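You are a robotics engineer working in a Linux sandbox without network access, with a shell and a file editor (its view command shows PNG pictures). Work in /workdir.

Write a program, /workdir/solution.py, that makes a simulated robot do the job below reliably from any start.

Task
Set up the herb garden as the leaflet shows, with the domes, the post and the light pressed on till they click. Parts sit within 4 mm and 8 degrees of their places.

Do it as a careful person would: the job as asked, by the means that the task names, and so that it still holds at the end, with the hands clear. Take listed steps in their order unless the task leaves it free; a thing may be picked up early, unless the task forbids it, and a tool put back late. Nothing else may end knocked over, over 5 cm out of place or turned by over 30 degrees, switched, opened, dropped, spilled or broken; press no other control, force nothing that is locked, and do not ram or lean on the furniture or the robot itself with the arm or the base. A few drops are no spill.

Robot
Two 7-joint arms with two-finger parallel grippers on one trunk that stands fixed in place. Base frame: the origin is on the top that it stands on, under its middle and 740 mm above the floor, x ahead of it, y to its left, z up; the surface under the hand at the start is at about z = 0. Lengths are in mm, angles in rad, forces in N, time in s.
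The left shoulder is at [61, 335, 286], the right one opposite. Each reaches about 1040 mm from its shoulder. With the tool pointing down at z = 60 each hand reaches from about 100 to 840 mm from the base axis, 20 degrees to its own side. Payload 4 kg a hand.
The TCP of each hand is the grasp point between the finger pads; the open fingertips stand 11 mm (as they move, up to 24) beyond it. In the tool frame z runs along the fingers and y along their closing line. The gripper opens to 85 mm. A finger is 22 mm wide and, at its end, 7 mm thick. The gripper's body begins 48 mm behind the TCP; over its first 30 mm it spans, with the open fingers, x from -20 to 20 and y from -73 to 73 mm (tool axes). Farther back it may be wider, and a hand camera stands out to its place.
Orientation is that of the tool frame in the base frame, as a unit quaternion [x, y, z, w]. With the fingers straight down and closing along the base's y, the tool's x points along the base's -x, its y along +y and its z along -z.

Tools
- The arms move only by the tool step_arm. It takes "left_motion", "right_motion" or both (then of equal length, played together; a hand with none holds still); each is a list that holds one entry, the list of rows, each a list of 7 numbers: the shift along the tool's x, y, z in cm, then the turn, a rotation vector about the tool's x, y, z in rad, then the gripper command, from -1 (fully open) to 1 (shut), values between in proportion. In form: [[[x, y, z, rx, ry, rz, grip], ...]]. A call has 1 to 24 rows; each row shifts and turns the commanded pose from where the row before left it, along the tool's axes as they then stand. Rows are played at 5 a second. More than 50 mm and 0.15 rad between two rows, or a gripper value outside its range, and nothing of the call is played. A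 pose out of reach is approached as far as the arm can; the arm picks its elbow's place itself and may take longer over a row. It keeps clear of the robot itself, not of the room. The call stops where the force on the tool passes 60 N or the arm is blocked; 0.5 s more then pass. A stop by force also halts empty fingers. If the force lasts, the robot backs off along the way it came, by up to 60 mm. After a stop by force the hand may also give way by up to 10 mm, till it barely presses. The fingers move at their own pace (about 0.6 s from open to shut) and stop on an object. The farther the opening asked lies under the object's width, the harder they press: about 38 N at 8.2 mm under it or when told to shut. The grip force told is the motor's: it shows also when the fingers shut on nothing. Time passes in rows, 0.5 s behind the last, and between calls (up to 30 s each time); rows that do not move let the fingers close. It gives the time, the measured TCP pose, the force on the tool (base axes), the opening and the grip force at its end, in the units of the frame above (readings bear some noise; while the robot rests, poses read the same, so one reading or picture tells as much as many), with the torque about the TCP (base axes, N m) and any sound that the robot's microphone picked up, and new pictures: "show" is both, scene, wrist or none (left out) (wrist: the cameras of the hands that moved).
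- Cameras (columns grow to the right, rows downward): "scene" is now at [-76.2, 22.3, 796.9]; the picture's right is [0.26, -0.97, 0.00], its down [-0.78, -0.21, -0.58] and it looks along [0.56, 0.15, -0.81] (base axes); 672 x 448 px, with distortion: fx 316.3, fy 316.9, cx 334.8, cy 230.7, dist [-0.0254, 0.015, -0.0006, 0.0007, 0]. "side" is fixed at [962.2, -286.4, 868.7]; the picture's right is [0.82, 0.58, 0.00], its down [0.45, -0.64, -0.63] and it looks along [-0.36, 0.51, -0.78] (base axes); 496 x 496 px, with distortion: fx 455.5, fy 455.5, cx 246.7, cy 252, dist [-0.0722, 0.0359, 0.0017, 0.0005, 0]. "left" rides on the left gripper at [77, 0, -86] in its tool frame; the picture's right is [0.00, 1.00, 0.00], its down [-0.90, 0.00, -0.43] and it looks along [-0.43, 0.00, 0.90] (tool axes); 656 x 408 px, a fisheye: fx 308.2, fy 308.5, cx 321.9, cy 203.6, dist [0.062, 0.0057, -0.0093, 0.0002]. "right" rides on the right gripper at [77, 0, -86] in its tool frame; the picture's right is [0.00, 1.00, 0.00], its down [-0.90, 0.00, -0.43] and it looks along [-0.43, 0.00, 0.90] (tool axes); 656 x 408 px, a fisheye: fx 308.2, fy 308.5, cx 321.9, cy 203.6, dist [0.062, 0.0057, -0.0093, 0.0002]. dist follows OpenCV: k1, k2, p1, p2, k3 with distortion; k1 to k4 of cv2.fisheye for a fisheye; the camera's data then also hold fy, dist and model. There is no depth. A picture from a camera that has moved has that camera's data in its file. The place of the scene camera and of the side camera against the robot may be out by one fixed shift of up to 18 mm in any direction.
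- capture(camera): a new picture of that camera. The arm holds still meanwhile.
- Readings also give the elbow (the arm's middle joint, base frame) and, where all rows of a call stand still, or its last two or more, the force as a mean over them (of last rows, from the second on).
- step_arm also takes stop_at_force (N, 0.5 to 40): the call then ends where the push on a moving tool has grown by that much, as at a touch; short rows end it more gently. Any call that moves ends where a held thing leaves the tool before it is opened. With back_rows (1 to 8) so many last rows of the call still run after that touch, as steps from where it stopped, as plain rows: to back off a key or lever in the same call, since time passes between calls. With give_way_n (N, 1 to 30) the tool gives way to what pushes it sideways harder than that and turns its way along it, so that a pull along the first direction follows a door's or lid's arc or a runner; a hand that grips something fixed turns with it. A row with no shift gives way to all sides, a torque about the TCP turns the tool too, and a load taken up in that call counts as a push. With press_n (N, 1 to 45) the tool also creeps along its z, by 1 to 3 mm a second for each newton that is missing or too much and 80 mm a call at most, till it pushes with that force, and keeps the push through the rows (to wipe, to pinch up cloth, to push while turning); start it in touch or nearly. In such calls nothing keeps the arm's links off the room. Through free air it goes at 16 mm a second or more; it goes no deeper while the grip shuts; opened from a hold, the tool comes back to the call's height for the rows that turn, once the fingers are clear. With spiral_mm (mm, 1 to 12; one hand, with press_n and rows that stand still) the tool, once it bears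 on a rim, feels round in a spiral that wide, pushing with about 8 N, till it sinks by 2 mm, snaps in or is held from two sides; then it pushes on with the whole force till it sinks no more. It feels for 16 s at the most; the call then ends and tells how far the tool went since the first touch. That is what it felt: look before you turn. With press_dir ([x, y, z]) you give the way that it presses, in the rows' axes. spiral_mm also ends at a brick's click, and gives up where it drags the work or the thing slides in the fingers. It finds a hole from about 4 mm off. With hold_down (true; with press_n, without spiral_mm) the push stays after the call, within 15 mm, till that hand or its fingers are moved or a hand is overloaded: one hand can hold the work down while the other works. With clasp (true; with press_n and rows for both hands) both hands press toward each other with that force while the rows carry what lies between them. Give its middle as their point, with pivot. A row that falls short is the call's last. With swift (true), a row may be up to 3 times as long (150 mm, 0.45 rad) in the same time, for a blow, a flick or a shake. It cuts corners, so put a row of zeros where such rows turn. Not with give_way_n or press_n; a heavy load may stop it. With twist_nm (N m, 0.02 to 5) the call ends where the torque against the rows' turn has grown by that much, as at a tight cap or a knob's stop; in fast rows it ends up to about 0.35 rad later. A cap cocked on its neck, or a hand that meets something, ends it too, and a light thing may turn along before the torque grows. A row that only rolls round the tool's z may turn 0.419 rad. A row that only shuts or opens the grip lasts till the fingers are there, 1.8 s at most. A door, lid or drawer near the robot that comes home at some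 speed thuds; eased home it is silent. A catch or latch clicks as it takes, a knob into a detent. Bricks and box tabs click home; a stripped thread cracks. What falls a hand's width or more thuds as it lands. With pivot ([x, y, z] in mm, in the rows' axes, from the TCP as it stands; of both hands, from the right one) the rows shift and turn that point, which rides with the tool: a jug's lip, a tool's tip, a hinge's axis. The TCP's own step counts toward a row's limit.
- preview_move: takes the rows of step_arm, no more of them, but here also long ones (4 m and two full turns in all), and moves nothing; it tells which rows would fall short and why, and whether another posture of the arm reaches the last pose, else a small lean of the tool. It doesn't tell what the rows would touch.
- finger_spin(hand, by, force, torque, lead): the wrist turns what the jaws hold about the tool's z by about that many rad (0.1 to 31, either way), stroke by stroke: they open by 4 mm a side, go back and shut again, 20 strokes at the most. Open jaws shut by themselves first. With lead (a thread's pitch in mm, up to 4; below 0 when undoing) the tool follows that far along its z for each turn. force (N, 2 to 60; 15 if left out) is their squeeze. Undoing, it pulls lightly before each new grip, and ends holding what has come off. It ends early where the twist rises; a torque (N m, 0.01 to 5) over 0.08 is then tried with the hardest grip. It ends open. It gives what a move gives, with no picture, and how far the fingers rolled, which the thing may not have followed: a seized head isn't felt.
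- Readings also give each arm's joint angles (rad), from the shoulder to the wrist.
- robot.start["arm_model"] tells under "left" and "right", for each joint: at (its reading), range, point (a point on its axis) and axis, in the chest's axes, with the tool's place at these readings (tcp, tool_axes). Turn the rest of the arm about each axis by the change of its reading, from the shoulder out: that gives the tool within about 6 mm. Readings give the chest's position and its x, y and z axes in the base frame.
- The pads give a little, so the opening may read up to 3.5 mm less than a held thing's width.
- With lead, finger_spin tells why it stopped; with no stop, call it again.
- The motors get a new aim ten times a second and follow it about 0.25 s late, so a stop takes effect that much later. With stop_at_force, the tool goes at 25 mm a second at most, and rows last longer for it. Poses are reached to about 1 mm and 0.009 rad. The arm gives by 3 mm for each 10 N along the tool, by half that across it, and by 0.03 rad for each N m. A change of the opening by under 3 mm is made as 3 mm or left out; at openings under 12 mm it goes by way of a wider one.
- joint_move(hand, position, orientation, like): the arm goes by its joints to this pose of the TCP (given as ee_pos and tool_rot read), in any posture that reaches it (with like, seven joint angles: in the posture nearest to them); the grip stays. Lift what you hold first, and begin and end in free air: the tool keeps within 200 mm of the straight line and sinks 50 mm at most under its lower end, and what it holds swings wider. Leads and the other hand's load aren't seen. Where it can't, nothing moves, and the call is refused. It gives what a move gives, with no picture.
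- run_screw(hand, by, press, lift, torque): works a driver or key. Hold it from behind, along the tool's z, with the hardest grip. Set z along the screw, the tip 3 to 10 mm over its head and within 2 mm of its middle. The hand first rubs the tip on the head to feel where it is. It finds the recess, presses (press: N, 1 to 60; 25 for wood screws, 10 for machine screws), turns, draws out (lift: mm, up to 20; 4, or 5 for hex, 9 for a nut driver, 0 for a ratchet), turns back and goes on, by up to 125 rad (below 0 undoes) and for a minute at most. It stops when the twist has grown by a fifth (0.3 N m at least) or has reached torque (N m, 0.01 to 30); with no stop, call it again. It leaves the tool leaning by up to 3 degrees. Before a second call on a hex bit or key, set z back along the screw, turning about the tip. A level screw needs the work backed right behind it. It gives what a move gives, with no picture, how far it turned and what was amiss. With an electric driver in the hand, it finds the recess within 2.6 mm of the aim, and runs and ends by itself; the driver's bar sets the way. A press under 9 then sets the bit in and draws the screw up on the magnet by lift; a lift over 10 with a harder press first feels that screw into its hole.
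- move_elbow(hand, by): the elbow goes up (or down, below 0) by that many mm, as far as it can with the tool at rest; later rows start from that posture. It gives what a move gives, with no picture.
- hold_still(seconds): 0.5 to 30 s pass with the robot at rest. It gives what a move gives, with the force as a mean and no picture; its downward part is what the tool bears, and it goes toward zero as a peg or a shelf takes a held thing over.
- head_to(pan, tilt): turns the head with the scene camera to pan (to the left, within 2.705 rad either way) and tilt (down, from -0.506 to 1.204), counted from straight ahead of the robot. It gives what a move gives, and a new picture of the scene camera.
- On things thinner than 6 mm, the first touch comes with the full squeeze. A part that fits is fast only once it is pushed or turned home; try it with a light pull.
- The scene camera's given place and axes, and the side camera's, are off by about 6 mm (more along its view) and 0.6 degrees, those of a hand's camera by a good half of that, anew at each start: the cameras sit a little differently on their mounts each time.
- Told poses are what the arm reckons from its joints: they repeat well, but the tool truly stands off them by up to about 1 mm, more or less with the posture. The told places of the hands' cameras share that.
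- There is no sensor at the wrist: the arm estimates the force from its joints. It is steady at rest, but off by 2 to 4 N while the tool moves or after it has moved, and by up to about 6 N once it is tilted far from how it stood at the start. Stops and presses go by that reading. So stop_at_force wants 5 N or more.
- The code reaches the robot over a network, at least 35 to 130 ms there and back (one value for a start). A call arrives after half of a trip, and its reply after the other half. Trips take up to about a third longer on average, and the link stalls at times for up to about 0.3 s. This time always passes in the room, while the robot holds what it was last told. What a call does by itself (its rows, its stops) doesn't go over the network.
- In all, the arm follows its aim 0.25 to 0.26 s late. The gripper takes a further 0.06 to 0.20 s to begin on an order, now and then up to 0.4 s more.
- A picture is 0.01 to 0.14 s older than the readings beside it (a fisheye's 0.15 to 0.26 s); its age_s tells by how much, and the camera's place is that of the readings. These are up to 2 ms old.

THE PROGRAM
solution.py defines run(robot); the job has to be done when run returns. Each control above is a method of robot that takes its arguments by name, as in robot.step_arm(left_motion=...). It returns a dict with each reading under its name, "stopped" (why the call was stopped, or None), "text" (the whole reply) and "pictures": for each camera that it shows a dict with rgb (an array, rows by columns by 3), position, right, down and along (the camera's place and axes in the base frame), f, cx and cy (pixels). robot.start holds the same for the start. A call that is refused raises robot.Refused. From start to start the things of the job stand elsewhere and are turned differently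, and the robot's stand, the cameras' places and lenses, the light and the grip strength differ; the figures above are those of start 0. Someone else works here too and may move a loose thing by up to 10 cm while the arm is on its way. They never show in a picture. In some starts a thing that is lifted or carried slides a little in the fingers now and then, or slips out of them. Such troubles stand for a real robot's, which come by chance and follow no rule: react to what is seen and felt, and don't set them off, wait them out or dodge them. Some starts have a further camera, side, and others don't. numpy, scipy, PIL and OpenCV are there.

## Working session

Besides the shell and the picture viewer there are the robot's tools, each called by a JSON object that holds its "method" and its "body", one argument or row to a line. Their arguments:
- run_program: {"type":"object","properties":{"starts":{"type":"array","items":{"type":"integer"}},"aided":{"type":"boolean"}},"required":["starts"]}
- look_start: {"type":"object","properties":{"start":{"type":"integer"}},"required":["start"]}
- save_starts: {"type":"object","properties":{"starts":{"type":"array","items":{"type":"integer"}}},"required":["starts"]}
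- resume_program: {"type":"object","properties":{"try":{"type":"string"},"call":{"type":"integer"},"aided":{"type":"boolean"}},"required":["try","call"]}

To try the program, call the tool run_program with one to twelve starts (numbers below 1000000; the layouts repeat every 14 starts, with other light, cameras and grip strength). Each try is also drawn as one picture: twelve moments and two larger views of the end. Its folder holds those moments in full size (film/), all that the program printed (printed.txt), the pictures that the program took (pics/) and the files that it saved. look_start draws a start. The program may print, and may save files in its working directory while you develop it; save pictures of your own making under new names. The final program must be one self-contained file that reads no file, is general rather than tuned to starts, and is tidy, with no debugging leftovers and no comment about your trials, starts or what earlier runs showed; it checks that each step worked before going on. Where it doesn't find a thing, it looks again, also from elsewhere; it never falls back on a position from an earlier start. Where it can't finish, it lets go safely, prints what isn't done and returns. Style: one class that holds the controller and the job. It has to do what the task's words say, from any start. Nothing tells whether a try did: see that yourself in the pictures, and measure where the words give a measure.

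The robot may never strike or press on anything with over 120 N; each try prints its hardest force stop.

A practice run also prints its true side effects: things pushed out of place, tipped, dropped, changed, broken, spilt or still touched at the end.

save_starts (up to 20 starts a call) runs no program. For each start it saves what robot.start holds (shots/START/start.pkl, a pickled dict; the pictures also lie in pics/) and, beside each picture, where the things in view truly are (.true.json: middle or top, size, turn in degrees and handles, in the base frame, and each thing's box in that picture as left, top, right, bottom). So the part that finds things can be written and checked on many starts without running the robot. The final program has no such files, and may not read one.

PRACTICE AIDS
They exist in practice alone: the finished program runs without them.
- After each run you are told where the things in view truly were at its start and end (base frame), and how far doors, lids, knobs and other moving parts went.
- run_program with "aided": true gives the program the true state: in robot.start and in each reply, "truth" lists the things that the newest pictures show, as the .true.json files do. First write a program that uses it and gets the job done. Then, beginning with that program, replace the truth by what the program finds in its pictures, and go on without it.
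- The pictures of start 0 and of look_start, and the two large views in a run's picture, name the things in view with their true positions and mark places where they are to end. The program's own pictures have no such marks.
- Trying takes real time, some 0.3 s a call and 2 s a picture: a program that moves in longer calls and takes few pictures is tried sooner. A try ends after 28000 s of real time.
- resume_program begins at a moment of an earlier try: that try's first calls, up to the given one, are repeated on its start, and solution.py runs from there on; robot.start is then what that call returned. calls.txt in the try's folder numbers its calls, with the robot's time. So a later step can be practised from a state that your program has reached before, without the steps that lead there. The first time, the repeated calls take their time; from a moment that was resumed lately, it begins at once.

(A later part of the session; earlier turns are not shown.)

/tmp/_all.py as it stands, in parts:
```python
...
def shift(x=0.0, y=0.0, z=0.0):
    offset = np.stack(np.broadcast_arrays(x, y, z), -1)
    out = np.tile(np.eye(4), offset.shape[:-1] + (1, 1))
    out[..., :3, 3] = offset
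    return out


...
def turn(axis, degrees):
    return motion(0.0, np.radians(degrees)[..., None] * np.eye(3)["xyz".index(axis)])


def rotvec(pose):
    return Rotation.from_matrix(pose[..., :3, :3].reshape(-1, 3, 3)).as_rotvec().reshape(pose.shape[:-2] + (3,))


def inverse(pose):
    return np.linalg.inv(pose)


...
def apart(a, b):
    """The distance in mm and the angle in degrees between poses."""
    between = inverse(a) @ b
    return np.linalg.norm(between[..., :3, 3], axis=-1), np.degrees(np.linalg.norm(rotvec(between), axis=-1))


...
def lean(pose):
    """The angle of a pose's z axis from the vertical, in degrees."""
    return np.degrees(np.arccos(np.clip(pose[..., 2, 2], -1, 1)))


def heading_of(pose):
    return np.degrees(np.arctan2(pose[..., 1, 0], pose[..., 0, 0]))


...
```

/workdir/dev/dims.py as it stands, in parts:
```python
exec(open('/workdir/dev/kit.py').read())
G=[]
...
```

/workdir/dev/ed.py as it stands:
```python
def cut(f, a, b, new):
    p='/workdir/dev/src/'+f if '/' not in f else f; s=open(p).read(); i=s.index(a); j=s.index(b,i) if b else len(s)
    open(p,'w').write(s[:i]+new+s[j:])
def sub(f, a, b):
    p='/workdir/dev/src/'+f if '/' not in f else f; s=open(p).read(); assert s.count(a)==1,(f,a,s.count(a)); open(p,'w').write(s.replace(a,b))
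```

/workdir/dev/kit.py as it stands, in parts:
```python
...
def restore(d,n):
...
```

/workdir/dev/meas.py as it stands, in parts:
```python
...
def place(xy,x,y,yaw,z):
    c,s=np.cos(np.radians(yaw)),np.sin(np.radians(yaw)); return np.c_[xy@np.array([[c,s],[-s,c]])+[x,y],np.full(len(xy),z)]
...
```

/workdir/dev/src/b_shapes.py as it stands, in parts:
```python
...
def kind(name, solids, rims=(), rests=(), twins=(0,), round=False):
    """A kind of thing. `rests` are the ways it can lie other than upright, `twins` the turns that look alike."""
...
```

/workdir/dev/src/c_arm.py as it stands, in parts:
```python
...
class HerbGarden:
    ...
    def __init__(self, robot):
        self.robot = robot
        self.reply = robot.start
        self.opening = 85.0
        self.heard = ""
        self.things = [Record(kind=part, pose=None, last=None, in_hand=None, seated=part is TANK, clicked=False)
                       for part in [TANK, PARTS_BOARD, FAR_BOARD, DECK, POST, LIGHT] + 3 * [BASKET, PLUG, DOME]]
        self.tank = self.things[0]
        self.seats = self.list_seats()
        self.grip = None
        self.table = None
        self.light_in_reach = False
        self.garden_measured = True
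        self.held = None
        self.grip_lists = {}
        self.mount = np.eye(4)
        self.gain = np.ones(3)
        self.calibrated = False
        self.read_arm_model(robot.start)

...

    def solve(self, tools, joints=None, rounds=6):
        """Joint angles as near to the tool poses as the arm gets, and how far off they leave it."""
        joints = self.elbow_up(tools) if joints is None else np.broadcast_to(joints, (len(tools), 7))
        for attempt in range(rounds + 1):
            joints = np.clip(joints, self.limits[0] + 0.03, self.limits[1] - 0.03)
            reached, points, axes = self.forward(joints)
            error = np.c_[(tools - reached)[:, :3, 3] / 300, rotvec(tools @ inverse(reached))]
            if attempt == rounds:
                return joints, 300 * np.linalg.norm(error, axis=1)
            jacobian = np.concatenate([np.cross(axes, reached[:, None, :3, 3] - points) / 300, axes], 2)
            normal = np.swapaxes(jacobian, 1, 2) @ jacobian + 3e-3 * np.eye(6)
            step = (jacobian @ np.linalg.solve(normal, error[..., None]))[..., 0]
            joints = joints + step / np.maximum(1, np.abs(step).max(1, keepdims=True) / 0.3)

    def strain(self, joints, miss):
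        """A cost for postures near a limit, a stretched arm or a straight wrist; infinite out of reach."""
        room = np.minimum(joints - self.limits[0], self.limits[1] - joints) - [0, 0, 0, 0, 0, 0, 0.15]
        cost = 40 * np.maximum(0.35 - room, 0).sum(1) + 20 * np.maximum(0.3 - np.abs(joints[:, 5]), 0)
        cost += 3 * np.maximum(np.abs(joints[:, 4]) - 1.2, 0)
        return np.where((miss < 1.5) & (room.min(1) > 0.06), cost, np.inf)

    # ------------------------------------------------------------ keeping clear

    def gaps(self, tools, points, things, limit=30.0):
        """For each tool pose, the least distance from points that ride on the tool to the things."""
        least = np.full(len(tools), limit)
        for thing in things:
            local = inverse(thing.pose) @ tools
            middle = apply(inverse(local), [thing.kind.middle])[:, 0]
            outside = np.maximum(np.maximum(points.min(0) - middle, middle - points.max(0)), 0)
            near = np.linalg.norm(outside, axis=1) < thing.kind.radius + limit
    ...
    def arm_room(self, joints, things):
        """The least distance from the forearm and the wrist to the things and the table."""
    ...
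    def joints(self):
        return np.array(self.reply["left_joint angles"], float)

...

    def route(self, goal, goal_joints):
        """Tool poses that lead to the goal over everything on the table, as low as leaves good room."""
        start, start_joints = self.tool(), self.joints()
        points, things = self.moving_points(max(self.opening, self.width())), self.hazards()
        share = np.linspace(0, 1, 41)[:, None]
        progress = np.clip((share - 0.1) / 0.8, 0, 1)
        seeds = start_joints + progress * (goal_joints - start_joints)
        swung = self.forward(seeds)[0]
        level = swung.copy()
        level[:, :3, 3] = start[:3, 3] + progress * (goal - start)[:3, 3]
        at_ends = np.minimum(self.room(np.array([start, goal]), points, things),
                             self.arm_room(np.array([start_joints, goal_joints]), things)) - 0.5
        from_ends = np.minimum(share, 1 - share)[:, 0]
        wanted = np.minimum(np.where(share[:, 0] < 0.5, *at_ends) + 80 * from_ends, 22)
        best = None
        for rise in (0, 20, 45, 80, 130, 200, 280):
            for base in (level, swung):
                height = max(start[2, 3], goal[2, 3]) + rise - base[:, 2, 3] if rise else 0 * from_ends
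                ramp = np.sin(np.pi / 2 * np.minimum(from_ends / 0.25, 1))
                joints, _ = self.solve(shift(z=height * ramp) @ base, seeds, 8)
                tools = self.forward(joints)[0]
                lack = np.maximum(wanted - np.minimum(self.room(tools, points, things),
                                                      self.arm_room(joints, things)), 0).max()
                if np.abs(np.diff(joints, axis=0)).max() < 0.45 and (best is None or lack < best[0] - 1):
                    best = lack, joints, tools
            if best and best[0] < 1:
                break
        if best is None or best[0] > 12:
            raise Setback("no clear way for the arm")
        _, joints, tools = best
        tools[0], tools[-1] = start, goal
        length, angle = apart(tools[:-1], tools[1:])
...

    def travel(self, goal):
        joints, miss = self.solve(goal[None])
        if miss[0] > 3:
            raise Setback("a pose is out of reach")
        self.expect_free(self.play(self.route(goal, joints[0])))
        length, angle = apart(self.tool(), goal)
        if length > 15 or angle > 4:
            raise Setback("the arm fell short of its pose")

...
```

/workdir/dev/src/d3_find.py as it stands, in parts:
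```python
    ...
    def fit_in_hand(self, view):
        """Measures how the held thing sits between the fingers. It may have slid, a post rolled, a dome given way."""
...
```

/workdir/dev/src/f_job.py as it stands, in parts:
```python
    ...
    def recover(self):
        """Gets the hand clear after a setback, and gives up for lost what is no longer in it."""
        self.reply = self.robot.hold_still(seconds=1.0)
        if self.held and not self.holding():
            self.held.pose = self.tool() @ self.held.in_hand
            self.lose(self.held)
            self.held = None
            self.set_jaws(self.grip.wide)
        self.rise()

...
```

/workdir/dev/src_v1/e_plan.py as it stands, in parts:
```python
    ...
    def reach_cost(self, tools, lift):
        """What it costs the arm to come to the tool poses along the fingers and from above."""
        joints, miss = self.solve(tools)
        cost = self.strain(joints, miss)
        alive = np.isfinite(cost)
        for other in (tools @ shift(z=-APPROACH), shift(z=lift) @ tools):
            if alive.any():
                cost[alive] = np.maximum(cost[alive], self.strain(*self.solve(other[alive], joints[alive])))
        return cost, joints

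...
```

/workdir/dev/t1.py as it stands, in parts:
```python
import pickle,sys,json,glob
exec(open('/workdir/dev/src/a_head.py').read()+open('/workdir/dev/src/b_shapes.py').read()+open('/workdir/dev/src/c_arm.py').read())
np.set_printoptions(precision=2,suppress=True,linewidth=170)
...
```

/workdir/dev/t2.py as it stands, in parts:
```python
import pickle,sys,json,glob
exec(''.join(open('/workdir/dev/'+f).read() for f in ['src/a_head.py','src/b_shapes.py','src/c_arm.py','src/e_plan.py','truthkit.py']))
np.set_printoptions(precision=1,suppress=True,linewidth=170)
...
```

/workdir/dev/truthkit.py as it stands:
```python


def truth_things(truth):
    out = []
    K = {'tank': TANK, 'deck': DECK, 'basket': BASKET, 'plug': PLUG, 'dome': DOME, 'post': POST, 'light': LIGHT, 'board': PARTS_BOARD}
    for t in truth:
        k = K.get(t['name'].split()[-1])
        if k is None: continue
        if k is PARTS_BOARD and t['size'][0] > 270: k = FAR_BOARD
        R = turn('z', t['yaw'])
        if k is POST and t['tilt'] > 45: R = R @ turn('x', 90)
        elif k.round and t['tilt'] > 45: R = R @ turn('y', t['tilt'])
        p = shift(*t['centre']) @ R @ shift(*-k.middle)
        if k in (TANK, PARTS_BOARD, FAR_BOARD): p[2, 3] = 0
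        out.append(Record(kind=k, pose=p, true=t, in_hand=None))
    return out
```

```bash
cd /workdir && awk '/FETCH dome/{f=1} f' runs/022_start1/log.txt | grep -v "follow.*True.*garden" | grep -v "follow.*True.*dome" | cut -c1-190; echo -----;  awk '/FETCH dome/{f=1} f' runs/022_start8/log.txt | grep -E "snap|post|Setb|SETD|PRESS" | cut -c1-190 | head -12
```

```text
 327.9 FETCH dome at [303.2 362.1  21.6] tilt 21.0 yaw -180.0 | err [ 0.4 -0.3 -0.4] true tilt 20 yaw 119 grip at [-1.6  0.9 26.3] lean 20 head -35 w 48.0
 343.9   in hand v59 agree 0.73/36 w 45.1 [-0.6  0.3 -0.1] [-0.8 -0.1  0.1] dome at [302.4 360.8  66.5] tilt 21.6 yaw 179.6 | err [-1.4 -0.6 -1.5] true tilt 20 yaw 121
 343.9 INSERT dome 8 lean 20 head -32
 348.9   in hand v60 agree 0.82/35 w 45.1 [ 0.   0.1 -0.6] [ 0.2 -0.1 -0. ] dome at [576.1 211.1 141.4] tilt 0.1 yaw 178.0 | err [-0.8 -0.3 -0.6] true tilt 1 yaw 118
 354.9      {'stop_at_force': 7} off [-1.1  0.6  6. ] F [-0.5  1.1  0.4] w 48.4  stopped in row 4 (left hand): the force on the tool changed by as much as was asked; the c 
 357.1      {'press_n': 10} off [-0.8  0.6  0.3] F [-1.4  1.5  9.3] w 48.4   
 358.9      {'press_n': 22} off [-0.9  0.6 -1. ] F [-5.9  2.3 21.7] w 48.4 heard: snap  
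 360.2      {'press_n': 3} off [-0.8  0.5 -0.6] F [-0.5  1.1  2.8] w 48.4   
 364.3 choose 0.9s cost 6.3 
 364.3 FETCH dome at [254.8 203.8  23.9] tilt 0.0 yaw 160.0 | err [-0.  -0.6 -1.1] true tilt 0 yaw 179 grip at [-1.8  0.5 26.3] lean 20 head -35 w 48.0
 381.1   in hand v64 agree 0.81/35 w 45.6 [-0.3  0.2  0.3] [-0.5 -0.2  0.2] dome at [253.6 204.2  69.4] tilt 0.7 yaw 160.2 | err [-0.3 -0.2 -0.7] true tilt 0 yaw 178
 381.1 INSERT dome 9 lean 20 head -77
 385.6   in hand v65 agree 0.81/35 w 45.6 [-0.5 -0.2  0.1] [ 0.7 -0.4 -0.3] dome at [557.7 295.8 141.2] tilt 1.3 yaw 118.0 | err [-0.1  1.4 -0.8] true tilt 2 yaw 136
 392.1      {'stop_at_force': 7} off [-1.3  0.4  0.4] F [-1.3  0.3  1. ] w 48.8  stopped in row 5 (left hand): the force on the tool changed by as much as was asked; the c 
 393.9      {'press_n': 22} off [ 0.2  0.5 -1.4] F [-5.1  1.2 22.4] w 48.8 heard: snap  
 395.2      {'press_n': 3} off [-0.8  0.9 -1.3] F [-0.6  1.1  3.2] w 48.8   
 399.3 choose 0.9s cost 2.7 
 399.3 FETCH dome at [252.8 113.5  23.9] tilt 0.0 yaw 160.0 | err [-0.1 -0.9 -1.1] true tilt 0 yaw 179 grip at [-3.3  1.9 25.5] lean 10 head -50 w 48.0
 415.0   in hand v69 agree 0.81/36 w 45.1 [0.4 0.1 0.4] [-0.3 -0.   0. ] dome at [252.8 114.6  67.8] tilt 0.3 yaw 160.1 | err [-0.   0.3 -1.2] true tilt 0 yaw 179
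 415.0 INSERT dome 7 lean 10 head -32
 419.9   in hand v70 agree 0.80/36 w 45.1 [-0.6  0.2 -0.3] [-0.3 -0.4 -0.1] dome at [596.2 126.2 139.1] tilt 0.9 yaw 178.1 | err [-0.6 -0.2 -1.9] true tilt 1 yaw -163
 423.1      {'stop_at_force': 7} off [0.3 0.6 5.9] F [-0.2  1.  -0.2] w 48.0  stopped in row 5 (left hand): the force on the tool changed by as much as was asked; the c 
 425.2      {'press_n': 10} off [-0.   0.   0.1] F [-3.1  1.8 10.4] w 48.0   
 427.0      {'press_n': 22} off [-0.3  0.4 -0.8] F [-6.9  3.6 22.6] w 48.0 heard: snap  
 428.4      {'press_n': 3} off [-0.5  0.3 -0.6] F [-0.9  0.8  2.3] w 48.0   
 432.3 choose 0.7s cost 13.7 spot
 432.3 FETCH post at [197.1 204.9  24. ] tilt 89.9 yaw -1.1 | err [ 0.3 -0.5 -0. ] true tilt 90 yaw -1 grip at [  0.   14.2 190.2] lean 20 head -91 w 24.0
 438.2   follow v72 True agree 0.68->0.68/67 moved [ 1.2 -1.6  0.1] 0.3 post at [197.9 203.3  24. ] tilt 90.0 yaw -1.4 | err [ 1.  -2.  -0.1] true tilt 90 yaw -1
 441.5   follow v73 True agree 0.68->0.73/63 moved [0.6 3.4 0.1] 0.1 post at [198.3 206.8  24. ] tilt 90.0 yaw -1.5 | err [ 1.4  1.4 -0. ] true tilt 90 yaw -1
 447.0   in hand v74 agree 0.68/45 w 21.6 [ 0.4  0.  -0.1] [ 0.8  3.5 -1.4] post at [196.8 204.9  62.6] tilt 86.5 yaw -0.4 | err [ 2.  -0.4  2.6] true tilt 86 yaw 0
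 447.0 SETDOWN [675. 305.   0.] 60
 458.1   in hand v75 agree 0.80/38 w 21.6 [0.3 1.8 0.1] [ 5.9  0.7 -3.2] post at [674.4 303.3 144.8] tilt 0.8 yaw 66.3 | err [-0.4 -0.1  0.8] true tilt 0 yaw 69
 461.1   in hand v76 agree 0.76/38 w 21.6 [ 0.1  0.1 -0. ] [-0.3 -0.   0. ] post at [675.2 303.6 106.9] tilt 0.5 yaw 60.1 | err [-0.7  0.2  0.9] true tilt 1 yaw 63
 464.0      {'stop_at_force': 5} [663.7 314.  191. ] F [0.7 2.1 2.8] w 21.6  stopped in row 4 (left hand): the force on the tool changed by as much as was asked; the c 
 468.6   follow v77 True agree 0.80->0.83/66 moved [-0.8  0.4 -0.1] 1.8 post at [675.7 305.9  99.4] tilt 0.1 yaw 61.8 | err [ 0.8 -1.5 -0.6] true tilt 0 yaw 63
 468.6 choose 0.1s cost 1.5 
 468.6 FETCH post at [675.7 305.9  99.4] tilt 0.1 yaw 61.8 | err [ 0.8 -1.5 -0.6] true tilt 0 yaw 63 grip at [ -0.   -0.  199.1] lean 0 head -118 w 14.0
 475.2   follow v78 True agree 0.80->0.80/38 moved [-0.1  0.2 -0. ] 0.5 post at [675.5 306.1  99.4] tilt 0.1 yaw 62.3 | err [ 0.7 -1.2 -0.6] true tilt 0 yaw 63
 478.4   follow v79 True agree 0.82->0.82/47 moved [-0.1  0.3 -0. ] 0.3 post at [675.5 306.5  99.4] tilt 0.1 yaw 62.0 | err [ 0.7 -0.9 -0.6] true tilt 0 yaw 63
 484.1   in hand v80 agree 0.84/34 w 13.2 [-0.1 -0.   0.1] [ 0.2 -0.   0.1] post at [675.8 306.  144.2] tilt 0.6 yaw 62.0 | err [ 0.  -0.4 -0.8] true tilt 0 yaw 63
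 484.1 INSERT post 10 lean 0 head -76
 489.2   in hand v81 agree 0.66/33 w 12.8 [-0. -0.  0.] [-0.1  0.3  0. ] post at [504.9 195.6 205.3] tilt 0.5 yaw 103.7 | err [0.1 0.2 0.3] true tilt 1 yaw 104
 495.8      {'stop_at_force': 7} off [ 0.6 -0.2  1.6] F [-0.1  0.5  2.8] w 12.8  stopped in row 10 (left hand): the force on the tool changed by as much as was asked; the  
 497.6      {'press_n': 30} off [ 1.8 -0.3  0.3] F [-3.7  0.3 29.4] w 12.8 heard: snap  
 499.0      {'press_n': 3} off [ 1.9 -0.4  0.3] F [2.7 1.2 3.3] w 12.8   
 502.8   follow v82 True agree 0.68->0.69/35 moved [ 0.   0.3 -0.4] 0.2 post at [505.4 195.7 148.4] tilt 0.2 yaw 103.7 | err [ 0.6  0.4 -1.6] true tilt 0 yaw 104
 502.8 choose 0.2s cost 4.3 
 521.5   follow v85 True agree 0.80->0.81/562 moved [ 0.5  0.  -0.1] 0.0 tank at [561.  209.2  38.9] tilt 0.0 yaw 103.7 | err [ 0.2  0.8 -0.1] true tilt 0 yaw 103
 521.5 post top [504.7 195.5 249. ] -> [505.3 195.2 249. ] post at [505.2 195.3 149.5] tilt 0.1 yaw 104.4 | err [ 0.4 -0.  -0.5] true tilt 0 yaw 104
 521.5 FETCH light at [966.8 175.6  21. ] tilt 0.0 yaw 82.2 | err [-1.   0.2 -0. ] true tilt 0 yaw 82 grip at [ 0.  85.2 29.7] lean 30 head -8 w 38.0
 526.3   follow v86 True agree 0.77->0.83/143 moved [ 0.6 -1.7 -0.2] 0.1 light at [967.5 174.   20.8] tilt 0.1 yaw 82.1 | err [-0.4 -1.4 -0.2] true tilt 0 yaw 82
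 529.5   follow v87 True agree 0.81->0.83/142 moved [ 0.1 -0.3 -0.4] 0.2 light at [967.6 173.7  20.5] tilt 0.3 yaw 82.1 | err [-0.2 -1.6 -0.5] true tilt 0 yaw 82
 539.1   in hand v88 agree 0.89/134 w 37.9 [ 0.7  0.2 -0. ] [ 0.  -1.4  0.2] light at [967.7 173.   64. ] tilt 1.6 yaw 81.8 | err [-0.1 -1.4 -2. ] true tilt 0 yaw 82
 539.1 INSERT light 11 lean 31 head 15
 547.2   in hand v89 agree 0.73/135 w 37.9 [ 0.1  0.3 -0.1] [ 0.1 -0.3 -0. ] light at [547.4 205.8 282.7] tilt 0.4 yaw 104.3 | err [ 0.6 -0.6  0.7] true tilt 1 yaw 105
 549.8      {'stop_at_force': 7} off [ 1.6  0.8 18.7] F [-2.  -1.   0.7] w 37.9  stopped in row 3 (left hand): the force on the tool changed by as much as was asked; the c 
 552.0      {'press_n': 10} off [ 0.9  0.2 17.5] F [-6.1 -0.3  7.7] w 37.9   
 554.8      {'press_n': 12, 'spiral_mm': 4} off [-0.4 -0.2  8.3] F [-0.3  0.7 -0.4] w 37.9  stopped in row 2 (left hand): it sank and bears again, or is held from two sides; the comm 
 556.6      {'press_n': 34} off [ 1.4 -0.2  1. ] F [-10.4   2.8  31.5] w 37.9 heard: snap  
 558.0      {'press_n': 3} off [ 0.8 -0.1  1.2] F [ 0.2 -0.3  1.5] w 37.9   
 563.4   follow v90 True agree 0.67->0.81/142 moved [-0.9 -0.4 -1.4] 2.0 light at [547.2 205.8 242.7] tilt 1.9 yaw 105.1 | err [ 1.4 -0.6  0.7] true tilt 1 yaw 105
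The herb garden is set up.
-----
 370.3      {'press_n': 22} off [ 0.2  0.6 -0.7] F [-8.7  1.3 22.6] w 48.1 heard: snap  
 399.1      {'press_n': 22} off [ 0.1  1.2 -0.7] F [-6.4  0.7 21.9] w 47.7 heard: snap  
 431.3      {'press_n': 22} off [ 0.5 -2.6 -0.4] F [-4.8  0.  22.5] w 48.7 heard: snap  
 436.9 FETCH post at [168.8 202.   24.1] tilt 89.9 yaw 0.0 | err [0.4 0.1 0.1] true tilt 90 yaw 0 grip at [  0.   14.2 190.2] lean 20 head -90 w 24.0
 445.2   follow v77 True agree 0.64->0.63/62 moved [ 1.  -1.7  0.1] 0.3 post at [169.3 200.3  24.2] tilt 89.9 yaw -0.2 | err [ 0.9 -1.6  0.1] true tilt 90 yaw 0
 448.4   follow v78 True agree 0.70->0.73/60 moved [-0.1  2.7  0.1] 0.0 post at [169.2 202.9  24.2] tilt 89.9 yaw -0.2 | err [0.8 1.1 0.1] true tilt 90 yaw 0
 453.9   in hand v79 agree 0.70/30 w 22.1 [-3.1  0.5  3.7] [-4.1  1.5  1.1] post at [167.1 205.8  63.9] tilt 88.3 yaw 0.1 | err [ 0.7  3.9 -0.1] true tilt 88 yaw 0
 453.9 SETDOWN [675. 130.   0.] 40
Setback: no clear way for the arm
 458.7 SETDOWN [675. 130.   0.] 40
Setback: no clear way for the arm
 462.1 SETDOWN [675. 130.   0.] 40
```

```bash
cd /workdir && cat > /tmp/t8.py <<'E'
exec(open('/workdir/dev/kit.py').read())
g,v,r=restore('/workdir/runs/022_start8',79); g.fit_in_hand(v)
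spot=shift(675,130,0)@turn('z',40); goal=shift(z=45)@spot@inverse(g.held.in_hand)
gj=g.solve(goal[None])[0][0]; print(g.joints(),gj,heading_of(goal),180-lean(goal),goal[:3,3])
import types
src=open('/workdir/dev/src/c_arm.py').read(); src=src[src.index('    def route'):src.index('    def travel')]
src=src.replace("                if np.abs(np.diff","                print(rise,'%.1f'%lack,'%.2f'%np.abs(np.diff(joints,axis=0)).max(),[(t.kind.name,int(self.gaps(tools,points,[t]).argmin()),int(self.gaps(tools,points,[t]).min())) for t in things if self.gaps(tools,points,[t]).min()<10],int(self.arm_room(joints,things).min()),int(self.arm_room(joints,things).argmin()))\n                if np.abs(np.diff")
import textwrap; exec(textwrap.dedent(src))
try: route(g,goal,gj)
except Setback as e: print(e)
E
python /tmp/t8.py
```

```text
[ 1.07  0.51 -0.21  2.17  0.27  0.82  0.08] [-0.05  0.63  0.    1.99  1.1  -0.9  -0.49] -46.727389284952714 68.52875389553567 [664.55 142.9  238.9 ]
0 60.9 0.21 [('tank', 30, -38), ('parts board', 15, -7), ('deck', 30, -2), ('basket', 28, -10), ('plug', 28, -6), ('dome', 28, -12)] 30 0
0 92.8 0.05 [('tank', 26, -36), ('parts board', 10, -6), ('deck', 27, -2), ('basket', 25, 4), ('plug', 25, 9), ('keep-out', 11, 0)] 30 0
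20 37.3 1.02 [('tank', 31, -15), ('deck', 28, -2), ('basket', 28, -10), ('plug', 28, -10), ('dome', 28, -12)] 30 0
20 34.1 0.84 [('tank', 29, -11), ('deck', 28, -2), ('dome', 25, -12), ('basket', 26, -11), ('plug', 26, -10)] 30 0
45 34.1 1.32 [('tank', 33, 6), ('deck', 32, 2), ('basket', 29, -5), ('plug', 28, -8), ('dome', 28, -12)] 30 0
45 35.7 1.16 [('deck', 30, 7), ('dome', 26, -13), ('basket', 27, -3), ('plug', 26, -6)] 30 0
80 10.9 1.37 [] 30 0
80 7.6 1.23 [] 30 0
130 0.0 1.67 [] 30 0
130 0.0 1.61 [] 30 0
200 0.0 1.97 [] 30 0
200 0.0 1.97 [] 30 0
280 0.0 2.14 [] 30 0
280 0.0 2.26 [] 30 0
no clear way for the arm
```

```bash
cd /workdir && python - <<'E'
exec(open('/workdir/dev/ed.py').read())
sub('c_arm.py','''    def solve(self, tools, joints=None, rounds=6):
        """Joint angles as near to the tool poses as the arm gets, and how far off they leave it."""
''','''    def solve(self, tools, joints=None, rounds=6, aiming=1.0):
        """Joint angles as near to the tool poses as the arm gets, and how far off they leave it.

        `aiming` tells how much the tool's orientation counts beside its place.
        """
''')
sub('c_arm.py','rotvec(tools @ inverse(reached))]','aiming * rotvec(tools @ inverse(reached))]')
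sub('c_arm.py','points) / 300, axes], 2)','points) / 300, aiming * axes], 2)')
sub('c_arm.py','''            for base in (level, swung):
''','''            for base, aiming in ((level, 1.0), (swung, 1.0), (level, 0.0), (swung, 0.0)):
''')
sub('c_arm.py','@ base, seeds, 8)','@ base, seeds, 8, aiming)')
sub('c_arm.py','''    def travel(self, goal):
''','''    def travel(self, goal):
        self.aim = goal
''')
sub('c_arm.py','''        self.grip = None
''','''        self.grip = None
        self.aim = None
        self.failed_aims = []
''')
sub('c_arm.py','''    # ------------------------------------------------------------ keeping clear
''','''    def distrust(self, tools):
        """A cost for tool poses like those at which something has gone wrong."""
        cost = np.zeros(len(tools))
        for aim in self.failed_aims:
            length, angle = apart(aim, tools)
            cost += 8 * (length < 80) * np.maximum(1 - angle / 40, 0)
        return cost

    # ------------------------------------------------------------ keeping clear
''')
sub('e_plan.py','''        cost = self.strain(joints, miss)
        alive''','''        cost = self.strain(joints, miss) + self.distrust(tools)
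        alive''')
sub('f_job.py','''        self.reply = self.robot.hold_still(seconds=1.0)
''','''        self.failed_aims += [self.aim] * (self.aim is not None)
        self.reply = self.robot.hold_still(seconds=1.0)
''')
E
sed -i 's/^import types/print(len(g.route(goal,gj)))/' /tmp/t8.py; python /tmp/t8.py | cut -c1-100 | tail -8; dev/mk.sh
```

```text
80 10.9 1.37 [] 30 0
80 7.6 1.23 [] 30 0
80 9.2 0.12 [] 30 0
80 7.0 0.12 [] 30 0
130 0.0 1.67 [] 30 0
130 0.0 1.61 [] 30 0
130 0.0 0.15 [] 30 0
130 0.0 0.15 [] 30 0
```

{"method": "run_program", "body": {
  "starts": [8,0,2,3],
  "aided": true
}}

```text
start 8: the program ran to its end; ended at 789 s after 503 calls; force stops 0; side effects: herb post is still touched; picture: runs/023_start8/film.png
truly, at the start (base frame, mm): herb garden tank middle [558.0, 177.0, 39.0], turned -83.0 degrees; grow deck middle [821.0, 218.0, 22.0], turned -91.0 degrees; grow basket middle [352.0, 302.0, 36.0], turned 71.0 degrees; peat plug middle [187.0, 364.0, 28.0], turned -5.0 degrees; grow basket middle [369.0, 202.0, 36.0], turned -180.0 degrees; peat plug middle [297.0, 202.0, 38.0], turned -180.0 degrees; grow basket middle [394.0, 104.0, 36.0], turned -120.0 degrees; peat plug middle [327.0, 120.0, 38.0], turned 179.0 degrees; grow dome middle [248.0, 329.0, 25.0], turned 20.0 degrees; grow dome middle [229.0, 202.0, 25.0], turned -180.0 degrees; grow dome middle [229.0, 112.0, 25.0], turned -180.0 degrees; lamp post middle [171.0, 202.0, 24.0], turned 0.0 degrees; grow light middle [1027.0, 222.0, 21.0], turned -165.0 degrees; herb garden leaflet middle [586.0, -89.0, 133.0], turned -178.0 degrees; herb garden parts board middle [275.0, 202.0, 12.0], turned -180.0 degrees
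truly, at the end (base frame, mm): herb garden tank middle [558.0, 177.0, 39.0], turned -83.0 degrees; grow deck middle [542.0, 174.0, 84.0], turned -83.0 degrees; grow basket middle [541.0, 174.0, 69.0], turned 23.0 degrees; peat plug middle [530.0, 258.0, 74.0], turned 16.0 degrees; grow basket middle [532.0, 258.0, 69.0], turned 111.0 degrees; peat plug middle [552.0, 88.0, 74.0], turned 141.0 degrees; grow basket middle [551.0, 89.0, 69.0], turned -143.0 degrees; peat plug middle [542.0, 174.0, 74.0], turned -155.0 degrees; grow dome middle [541.0, 174.0, 101.0], turned -43.0 degrees; grow dome middle [532.0, 258.0, 101.0], turned 167.0 degrees; grow dome middle [551.0, 89.0, 101.0], turned 177.0 degrees; lamp post middle [613.0, 189.0, 248.0], turned -81.0 degrees; grow light middle [828.0, 266.0, 21.0], turned -120.0 degrees; herb garden leaflet middle [586.0, -89.0, 133.0], turned -178.0 degrees; herb garden parts board middle [893.0, 217.0, 5.0], turned 179.0 degrees
Setback: stopped in row 4 (left hand): the held thing left the tool; the commanded pose is now the measured on
Setback: stopped in row 17 (left hand): the held thing left the tool; the commanded pose is now the measured o
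Setback: moved: dome
Setback: the post doesn't go in
Setback: the post doesn't go in
Setback: the post doesn't go in
Stopping: debug limit
Not done: post, light | sim 790 real 535

start 0: the program ran to its end; ended at 821 s after 522 calls; force stops 0; side effects: none; picture: runs/023_start0/film.png
truly, at the start (base frame, mm): herb garden tank middle [552.0, 225.0, 39.0], turned -87.0 degrees; grow deck middle [743.0, 197.0, 22.0], turned -91.0 degrees; grow basket middle [229.0, 276.0, 36.0], turned 82.0 degrees; peat plug middle [422.0, 279.0, 12.0], turned 127.0 degrees; grow basket middle [357.0, 200.0, 36.0], turned 180.0 degrees; peat plug middle [394.0, 364.0, 28.0], turned 73.0 degrees; grow basket middle [373.0, 127.0, 36.0], turned 44.0 degrees; peat plug middle [284.0, 111.0, 38.0], turned 180.0 degrees; grow dome middle [285.0, 346.0, 25.0], turned 97.0 degrees; grow dome middle [217.0, 201.0, 25.0], turned 180.0 degrees; grow dome middle [216.0, 111.0, 25.0], turned 180.0 degrees; lamp post middle [159.0, 201.0, 24.0], turned 0.0 degrees; grow light middle [958.0, 198.0, 21.0], turned 4.0 degrees; herb garden leaflet middle [594.0, -105.0, 133.0], turned 172.0 degrees; herb garden parts board middle [263.0, 201.0, 12.0], turned 180.0 degrees
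truly, at the end (base frame, mm): herb garden tank middle [552.0, 225.0, 39.0], turned -87.0 degrees; grow deck middle [536.0, 224.0, 84.0], turned -87.0 degrees; grow basket middle [531.0, 308.0, 69.0], turned 48.0 degrees; peat plug middle [531.0, 308.0, 74.0], turned 109.0 degrees; grow basket middle [534.0, 225.0, 69.0], turned 153.0 degrees; peat plug middle [539.0, 138.0, 74.0], turned 43.0 degrees; grow basket middle [540.0, 139.0, 69.0], turned 14.0 degrees; peat plug middle [536.0, 226.0, 74.0], turned -144.0 degrees; grow dome middle [531.0, 308.0, 101.0], turned -48.0 degrees; grow dome middle [534.0, 225.0, 101.0], turned 155.0 degrees; grow dome middle [540.0, 139.0, 101.0], turned 139.0 degrees; lamp post middle [641.0, 166.0, 66.0], turned 83.0 degrees; grow light middle [799.0, 272.0, 21.0], turned 61.0 degrees; herb garden parts board middle [815.0, 196.0, 5.0], turned 179.0 degrees; herb garden leaflet middle [594.0, -105.0, 133.0], turned 172.0 degrees
Setback: the post didn't stay
Stopping: not found: post
Not done: post, light | sim 821 real 547

start 2: the program ran to its end; ended at 783 s after 508 calls; force stops 0; side effects: none; picture: runs/023_start2/film.png
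truly, at the start (base frame, mm): herb garden tank middle [596.0, 244.0, 39.0], turned 61.0 degrees; grow deck middle [824.0, 213.0, 22.0], turned -92.0 degrees; grow basket middle [190.0, 348.0, 36.0], turned 127.0 degrees; peat plug middle [297.0, 292.0, 38.0], turned 180.0 degrees; grow basket middle [240.0, 127.0, 36.0], turned -43.0 degrees; peat plug middle [297.0, 202.0, 38.0], turned 180.0 degrees; grow basket middle [348.0, 121.0, 36.0], turned 89.0 degrees; peat plug middle [236.0, 268.0, 38.0], turned -84.0 degrees; grow dome middle [271.0, 348.0, 25.0], turned -176.0 degrees; grow dome middle [229.0, 202.0, 25.0], turned -180.0 degrees; grow dome middle [421.0, 118.0, 21.0], turned -92.0 degrees; lamp post middle [171.0, 202.0, 24.0], turned 0.0 degrees; grow light middle [997.0, 172.0, 21.0], turned 100.0 degrees; herb garden leaflet middle [541.0, -102.0, 133.0], turned 169.0 degrees; herb garden parts board middle [275.0, 202.0, 12.0], turned 180.0 degrees
truly, at the end (base frame, mm): herb garden tank middle [596.0, 244.0, 39.0], turned 61.0 degrees; grow deck middle [610.0, 237.0, 84.0], turned -119.0 degrees; grow basket middle [568.0, 163.0, 69.0], turned 1.0 degrees; peat plug middle [651.0, 311.0, 74.0], turned -132.0 degrees; grow basket middle [650.0, 311.0, 69.0], turned 27.0 degrees; peat plug middle [610.0, 236.0, 74.0], turned 152.0 degrees; grow basket middle [611.0, 237.0, 69.0], turned 152.0 degrees; peat plug middle [567.0, 164.0, 74.0], turned 3.0 degrees; grow dome middle [568.0, 163.0, 101.0], turned -50.0 degrees; grow dome middle [611.0, 237.0, 101.0], turned 138.0 degrees; grow dome middle [650.0, 311.0, 101.0], turned -30.0 degrees; lamp post middle [546.0, 272.0, 150.0], turned 61.0 degrees; grow light middle [583.0, 252.0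, 241.0], turned 61.0 degrees; herb garden leaflet middle [541.0, -102.0, 133.0], turned 169.0 degrees; herb garden parts board middle [275.0, 202.0, 12.0], turned -180.0 degrees
Setback: moved: tank
Setback: the dome doesn't go in
Setback: no clear way for the arm
The herb garden is set up. | sim 783 real 524

start 3: the program ran to its end; ended at 484 s after 328 calls; force stops 0; side effects: herb dome3 is still touched; picture: runs/023_start3/film.png
truly, at the start (base frame, mm): herb garden tank middle [574.0, 232.0, 39.0], turned 1.0 degrees; grow deck middle [809.0, 170.0, 22.0], turned -90.0 degrees; grow basket middle [378.0, 325.0, 36.0], turned 13.0 degrees; peat plug middle [224.0, 363.0, 28.0], turned -168.0 degrees; grow basket middle [369.0, 202.0, 36.0], turned -180.0 degrees; peat plug middle [317.0, 334.0, 38.0], turned 8.0 degrees; grow basket middle [441.0, 99.0, 19.0], turned 79.0 degrees; peat plug middle [164.0, 60.0, 38.0], turned 170.0 degrees; grow dome middle [229.0, 292.0, 25.0], turned -180.0 degrees; grow dome middle [229.0, 202.0, 25.0], turned -180.0 degrees; grow dome middle [229.0, 112.0, 25.0], turned -180.0 degrees; lamp post middle [171.0, 202.0, 24.0], turned 0.0 degrees; grow light middle [1029.0, 162.0, 20.0], turned 8.0 degrees; herb garden leaflet middle [583.0, -106.0, 133.0], turned 177.0 degrees; herb garden parts board middle [275.0, 202.0, 12.0], turned -180.0 degrees
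truly, at the end (base frame, mm): herb garden tank middle [574.0, 232.0, 39.0], turned 1.0 degrees; grow deck middle [575.0, 217.0, 84.0], turned -179.0 degrees; grow basket middle [659.0, 219.0, 69.0], turned 8.0 degrees; peat plug middle [660.0, 218.0, 74.0], turned 39.0 degrees; grow basket middle [575.0, 216.0, 69.0], turned -169.0 degrees; peat plug middle [575.0, 217.0, 74.0], turned 35.0 degrees; grow basket middle [490.0, 214.0, 69.0], turned 96.0 degrees; grow dome middle [575.0, 216.0, 101.0], turned 68.0 degrees; grow dome middle [490.0, 214.0, 101.0], turned 172.0 degrees; grow dome middle [229.0, 114.0, 311.0], turned -179.0 degrees; lamp post middle [171.0, 202.0, 24.0], turned 0.0 degrees; grow light middle [854.0, 177.0, 21.0], turned 39.0 degrees; herb garden parts board middle [275.0, 202.0, 12.0], turned -180.0 degrees; herb garden leaflet middle [583.0, -106.0, 133.0], turned 177.0 degrees
Setback: no spot to set the dome down
Setback: no spot to set the dome down
Setback: no spot to set the dome down
Setback: no spot to set the dome down
Setback: no spot to set the dome down
Setback: no spot to set the dome down
Stopping: debug limit
Not done: dome, post, light | sim 484 real 334
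```

```bash
cd /workdir && cat > dev/lg.sh <<'E'
#!/bin/bash
# lg.sh run pattern [before] [after] [max]
grep -v "follow.*True.*garden" /workdir/runs/$1*/log.txt | grep -v " choose " | sed 's/stopped in row \([0-9]*\) (left hand): the force on the tool changed.*/touch/' | grep -B${3:-6} -A${4:-3} -m${5:-1} -E "$2" | cut -c1-${W:-200}
E
chmod +x dev/lg.sh; dev/lg.sh 023_start8 "held thing left" 3 4 2; echo; dev/lg.sh 023_start8 "doesn't go" 16 6; echo ====0;  dev/lg.sh 023_start0 "didn't stay" 10 2
```

```text
 167.5 FETCH basket at [366.6 202.4  36. ] tilt 0.0 yaw 84.0 | err [ 0.3  0.7 -0. ] true tilt 0 yaw -180 grip at [ 0.  -0.  67.1] lean 0 head -21 w 43.5
 175.1   follow v26 True agree 0.80->0.82/59 moved [ 0.2 -0.5  0.1] 0.0 basket at [366.8 201.9  36.1] tilt 0.0 yaw 84.0 | err [0.5 0.1 0. ] true tilt 0 yaw -180
 178.3   follow v27 True agree 0.79->0.80/69 moved [-0.2  0.3  0.1] 0.0 basket at [366.6 202.2  36.1] tilt 0.0 yaw 84.0 | err [0.3 0.5 0.1] true tilt 0 yaw -180
 183.9      {} [365.7 202.3 122.6] F [-2. -1. -1.] w 37.6  stopped in row 4 (left hand): the held thing left the tool; the commanded pose is now the  
Setback: stopped in row 4 (left hand): the held thing left the tool; the commanded pose is now the measured one
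 214.7   follow v31 False agree 0.12->0.12/51 moved [0. 0. 0.] 0.0 basket at [551.1  89.3  69. ] tilt 0.0 yaw 97.2 | err [159.7 -14.5  33. ] true tilt 0 yaw -120
 214.7   follow v31 False agree 0.15->0.15/77 moved [0. 0. 0.] 0.0 basket at [540.3 174.6  69. ] tilt 0.0 yaw 97.2 | err [149.   70.9  33. ] true tilt 0 yaw -120
 214.7   follow v31 False agree 0.14->0.14/107 moved [0. 0. 0.] 0.0 basket at [529.6 260.   69. ] tilt 0.0 yaw 97.2 | err [164.3  58.2  33. ] true tilt 0 yaw -175
 214.7 find_missing 4 views up to v31 True ['basket at [365.5 202.4  36. ] tilt 0.0 yaw 36.6 | err [ 0.2  0.7 -0. ] true tilt 0 yaw -175']

 655.0   in hand v103 agree 0.63/36 w 22.1 [-3.3  0.6  4.5] [-4.1 -0.4  1.8] post at [168.2 209.   66.9] tilt 90.4 yaw -0.5 | err [ 0.8  5.3 -1.1] true tilt 90 yaw 0
 655.0 SETDOWN [675. 130.   0.] 40
 665.8   in hand v104 agree 0.80/33 w 22.1 [-0.4  2.  -0.3] [ 6.6  0.2 -2.4] post at [675.2 129.6 144.7] tilt 0.4 yaw 47.1 | err [ 1.9 -2.2 -5.3] true tilt 1 yaw 44
 668.6   in hand v105 agree 0.79/31 w 22.1 [-0.3 -0.1 -0.2] [-0.4 -0.  -0.2] post at [675.  129.4 107. ] tilt 0.4 yaw 39.7 | err [ 1.6 -2.3 -5. ] true tilt 1 yaw 37
 671.0      {'stop_at_force': 5} [666.2 144.3 193.6] F [-2.4  1.1  2.2] w 22.1   
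 675.7   follow v106 True agree 0.70->0.71/66 moved [ 0.7 -0.4 -0. ] 1.6 post at [674.5 130.6  99.5] tilt 0.1 yaw 38.2 | err [ 1.2 -1.2 -0.6] true tilt 0 yaw 37
 675.7 FETCH post at [674.5 130.6  99.5] tilt 0.1 yaw 38.2 | err [ 1.2 -1.2 -0.6] true tilt 0 yaw 37 grip at [  0.    0.  199.1] lean 0 head 38 w 14.0
 683.4   follow v107 True agree 0.62->0.66/39 moved [-0.8  0.4  0. ] 0.5 post at [673.7 130.9  99.5] tilt 0.1 yaw 37.7 | err [ 0.4 -0.9 -0.6] true tilt 0 yaw 37
 687.0   follow v108 True agree 0.67->0.67/47 moved [-0.1 -0.1  0. ] 0.1 post at [673.7 130.7  99.5] tilt 0.2 yaw 37.6 | err [ 0.3 -1.1 -0.5] true tilt 0 yaw 37
 693.4   in hand v109 agree 0.60/33 w 12.8 [ 0.  -0.1 -0.1] [ 0.3 -0.1 -0.2] post at [673.6 131.1 143.5] tilt 0.1 yaw 37.7 | err [ 0.3 -0.7 -0.6] true tilt 1 yaw 38
 693.4 INSERT post 10 lean 0 head -83
 700.9   in hand v110 agree 0.61/35 w 12.8 [-1.   0.3 -1.6] [-2.   2.4  1.5] post at [609.4 180.4 206.4] tilt 3.3 yaw -84.1 | err [ 0.1 -1.4  1.3] true tilt 1 yaw -83
 703.8      {'stop_at_force': 7} off [-1.8 -0.5 29.2] F [-1.5  0.3  1.7] w 12.8  touch
 706.0      {'press_n': 10} off [-1.5 -0.9 28.9] F [-2.2  0.5  9.5] w 12.8   
 722.8      {'press_n': 12, 'spiral_mm': 4} off [-0.9 -3.  28.1] F [-2.4 -2.   7.3] w 12.8   
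 724.2      {'press_n': 3} off [-1.1  0.9 28.2] F [-1.1 -1.9  2.9] w 12.8   
Setback: the post doesn't go in
 728.2 INSERT post 10 lean 3 head -81
 731.4   in hand v111 agree 0.55/36 w 12.8 [-0.6  0.1  0.6] [0.5 1.7 0.4] post at [613.4 181.7 203.8] tilt 1.9 yaw -83.4 | err [ 1.1 -4.  -0.2] true tilt 3 yaw -82
 734.2      {'stop_at_force': 7} off [-1.6 -1.2 27.7] F [-2.5 -1.2  2.5] w 12.8  touch
 736.4      {'press_n': 10} off [-1.3 -1.1 27.7] F [-3.2 -1.2 10. ] w 12.8   
 753.2      {'press_n': 12, 'spiral_mm': 4} off [-0.9 -2.5 26.5] F [-1.8 -0.9  8.4] w 12.8   
 754.5      {'press_n': 3} off [-1.2 -0.8 26.5] F [-0.6 -0.8  3.2] w 12.8   
====0
 517.6   follow v83 True agree 0.82->0.86/46 moved [-0.1 -0.7  1.7] 1.1 dome at [541.  136.1 101.5] tilt 1.1 yaw 123.2 | err [ 0.2 -0.2  0.5] true tilt 0 yaw 140
 517.6 FETCH post at [159.1 198.9  23.8] tilt 89.8 yaw -0.2 | err [ 1.3 -0.4 -0.3] true tilt 90 yaw 0 grip at [  0.   14.2 190.2] lean 20 head -90 w 24.0
 523.4   follow v84 True agree 0.68->0.69/61 moved [0.3 0.4 0. ] 0.2 post at [159.  199.3  23.8] tilt 89.8 yaw -0.4 | err [ 1.2  0.1 -0.3] true tilt 90 yaw 0
 526.6   follow v85 True agree 0.70->0.70/62 moved [-0.3  0.4  0.1] 0.1 post at [158.7 199.7  23.8] tilt 89.9 yaw -0.4 | err [ 1.   0.5 -0.3] true tilt 90 yaw 0
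 533.5   in hand v86 agree 0.70/43 w 22.0 [-0.2  0.3  0. ] [0.1 1.4 0.4] post at [158.8 200.2  67. ] tilt 88.5 yaw -0.9 | err [ 0.  -0.1 -0. ] true tilt 88 yaw -1
 533.5 SETDOWN [675. 155.  10.] 100
 545.3   in hand v87 agree 0.77/34 w 22.0 [-0.8  0.  -0.2] [-0.4  0.8 -0.9] post at [676.7 152.3 154.5] tilt 1.6 yaw 100.1 | err [-0.  -0.   0.5] true tilt 1 yaw 102
 548.2   in hand v88 agree 0.71/36 w 22.0 [-0.6  0.  -0.2] [0.1 0.  0.1] post at [675.1 155.4 117.5] tilt 0.4 yaw 100.2 | err [-0.6  0.2  0.4] true tilt 1 yaw 102
 550.9      {'stop_at_force': 5} [662.6 153.6 202.7] F [ 0.1 -0.7  0.4] w 22.0  touch
 555.6   follow v89 False agree 0.23->0.23/65 moved [0. 0. 0.] 0.0 post at [674.7 155.  109.5] tilt 0.0 yaw 99.9 | err [33.9 -9.3 43.5] true tilt 61 yaw 83
Setback: the post didn't stay
 589.5   follow v93 False agree 0.24->0.24/207 moved [0. 0. 0.] 0.0 post at [608.5 226.8 149.5] tilt 0.0 yaw -86.2 | err [-32.3  62.6  83.5] true tilt 61 yaw 83
 589.5 find_missing 4 views up to v93 False ['lost']
```

```bash
cd /workdir && dev/lg.sh 023_start2 "moved: tank" 2 1;  dev/lg.sh 023_start2 "dome doesn't go" 8 8; dev/lg.sh 023_start2 "no clear" 2 2; echo ===3; dev/lg.sh 023_start3 "no spot" 5 0
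```

```text
  68.3 FETCH deck at [822.1 213.2  21.5] tilt 0.0 yaw -92.2 | err [-0.4 -0.5 -0.5] true tilt 0 yaw -92 grip at [43.  -6.9 39.1] lean 16 head -2 w 5.0
 100.1   follow v12 False agree 0.29->0.29/8 moved [0. 0. 0.] 0.0 garden
Setback: moved: tank
 131.6 find_missing 4 views up to v16 False ['lost']
 570.2   follow v90 True agree 0.77->0.78/42 moved [-0.5  0.3 -0. ] 0.0 dome at [267.9 349.3  23.8] tilt 0.0 yaw 160.0 | err [-1.6  0.6 -1.2] true tilt 0 yaw -176
 578.8   in hand v91 agree 0.66/29 w 44.5 [-1.6  0.  -2.1] [ 0.1 15.3 -0.2] dome at [270.2 349.2  70.4] tilt 15.2 yaw 160.3 | err [ 1.7 -0.5  0.4] true tilt 1 yaw -176
 578.8 INSERT dome 9 lean 45 head -105
 584.2   in hand v92 agree 0.64/30 w 44.5 [ 3.8  0.  -1.7] [-0.1  0.4  0.1] dome at [563.6 155.7 139.3] tilt 0.5 yaw 74.7 | err [ 0.1 -5.  -0.7] true tilt 15 yaw 100
 587.9      {'stop_at_force': 7} off [ 1.   1.5 12.4] F [-1.2  0.1  2.1] w 48.0  touch
 590.1      {'press_n': 10} off [ 1.5  1.5 12.2] F [-2.7  0.7  9.2] w 48.0   
 607.0      {'press_n': 12, 'spiral_mm': 4} off [1.4 7.7 6.5] F [-6.5 -7.3  8.4] w 47.7   
 608.4      {'press_n': 3} off [2.  8.2 6.7] F [-4.  -7.1  3.3] w 47.7   
Setback: the dome doesn't go in
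 612.5 INSERT dome 9 lean 46 head 105
 621.6   in hand v93 agree 0.88/24 w 47.7 [-5.8 -0.   2. ] [ 0.3  3.6 -0.2] dome at [566.3 156.3 142.8] tilt 3.7 yaw -75.3 | err [ 0.8 -0.4 -0.2] true tilt 2 yaw -50
 624.5      {'stop_at_force': 7} off [1.1 2.2 3.3] F [0.5 1.4 2.1] w 47.7   
 626.3      {'press_n': 22} off [1.8 2.2 0.4] F [-2.8  4.2 22.6] w 47.7 heard: snap  
 627.7      {'press_n': 3} off [1.6 2.2 0.7] F [0.1 2.5 2.8] w 47.7   
 631.6   follow v94 True agree 0.85->0.87/34 moved [-0.2  0.1 -0.9] 1.2 dome at [567.6 162.2  99.9] tilt 1.2 yaw -74.8 | err [ 1.1 -1.5 -1.2] true tilt 0 yaw -50
 631.6 FETCH post at [169.5 202.3  23.7] tilt 89.8 yaw 0.1 | err [-0.1 -0.4 -0.3] true tilt 90 yaw 0 grip at [  0.   14.2 190.2] lean 20 head -90 w 24.0
 641.2   follow v95 True agree 0.68->0.67/64 moved [ 0.6 -1.4  0.1] 0.2 post at [169.8 200.8  23.7] tilt 89.9 yaw -0.1 | err [ 0.3 -1.9 -0.3] true tilt 90 yaw 0
 652.6   in hand v97 agree 0.69/46 w 22.1 [-0.   2.1  0.2] [ 6.1  0.3 -2.3] post at [169.  205.   67.3] tilt 89.6 yaw -0.1 | err [0.5 1.4 0.3] true tilt 89 yaw 0
 652.6 SETDOWN [700. 180.   0.] 60
Setback: no clear way for the arm
 657.4 SETDOWN [675. 105.   0.] 100
 668.5   in hand v98 agree 0.84/46 w 22.1 [-0.7 -2.   0. ] [-5.7  0.3  2.5] post at [673.7 104.8 143.1] tilt 0.3 yaw 93.6 | err [ 1.2  0.1 -2.9] true tilt 0 yaw 94
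===3
 443.5   follow v71 True agree 0.84->0.87/37 moved [-0.7 -0.2 -0.2] 0.4 dome at [576.2 219.1  99.8] tilt 0.5 yaw 46.4 | err [ 0.8 -0.1 -1.2] true tilt 0 yaw 68
 443.5 FETCH dome at [229.4 114.3  23.9] tilt 0.0 yaw 160.0 | err [ 0.  -1.  -1.1] true tilt 0 yaw -180 grip at [-3.3  1.9 25.5] lean 10 head -50 w 48.0
 449.6   follow v72 True agree 0.86->0.86/43 moved [-0.4  0.2 -0. ] 0.0 dome at [229.1 114.5  23.9] tilt 0.0 yaw 160.0 | err [-0.3 -0.7 -1.2] true tilt 0 yaw -180
 452.7   follow v73 True agree 0.88->0.89/48 moved [-0.3  0.2 -0. ] 0.0 dome at [228.8 114.7  23.8] tilt 0.0 yaw 160.0 | err [-0.6 -0.5 -1.2] true tilt 0 yaw -180
 458.8   in hand v74 agree 0.73/34 w 45.1 [-0.5 -0.6 -0.7] [2.6 2.5 0.4] dome at [229.9 116.   69.2] tilt 3.4 yaw 158.9 | err [-0.5 -1.2 -0.8] true tilt 1 yaw -179
Setback: no spot to set the dome down
```

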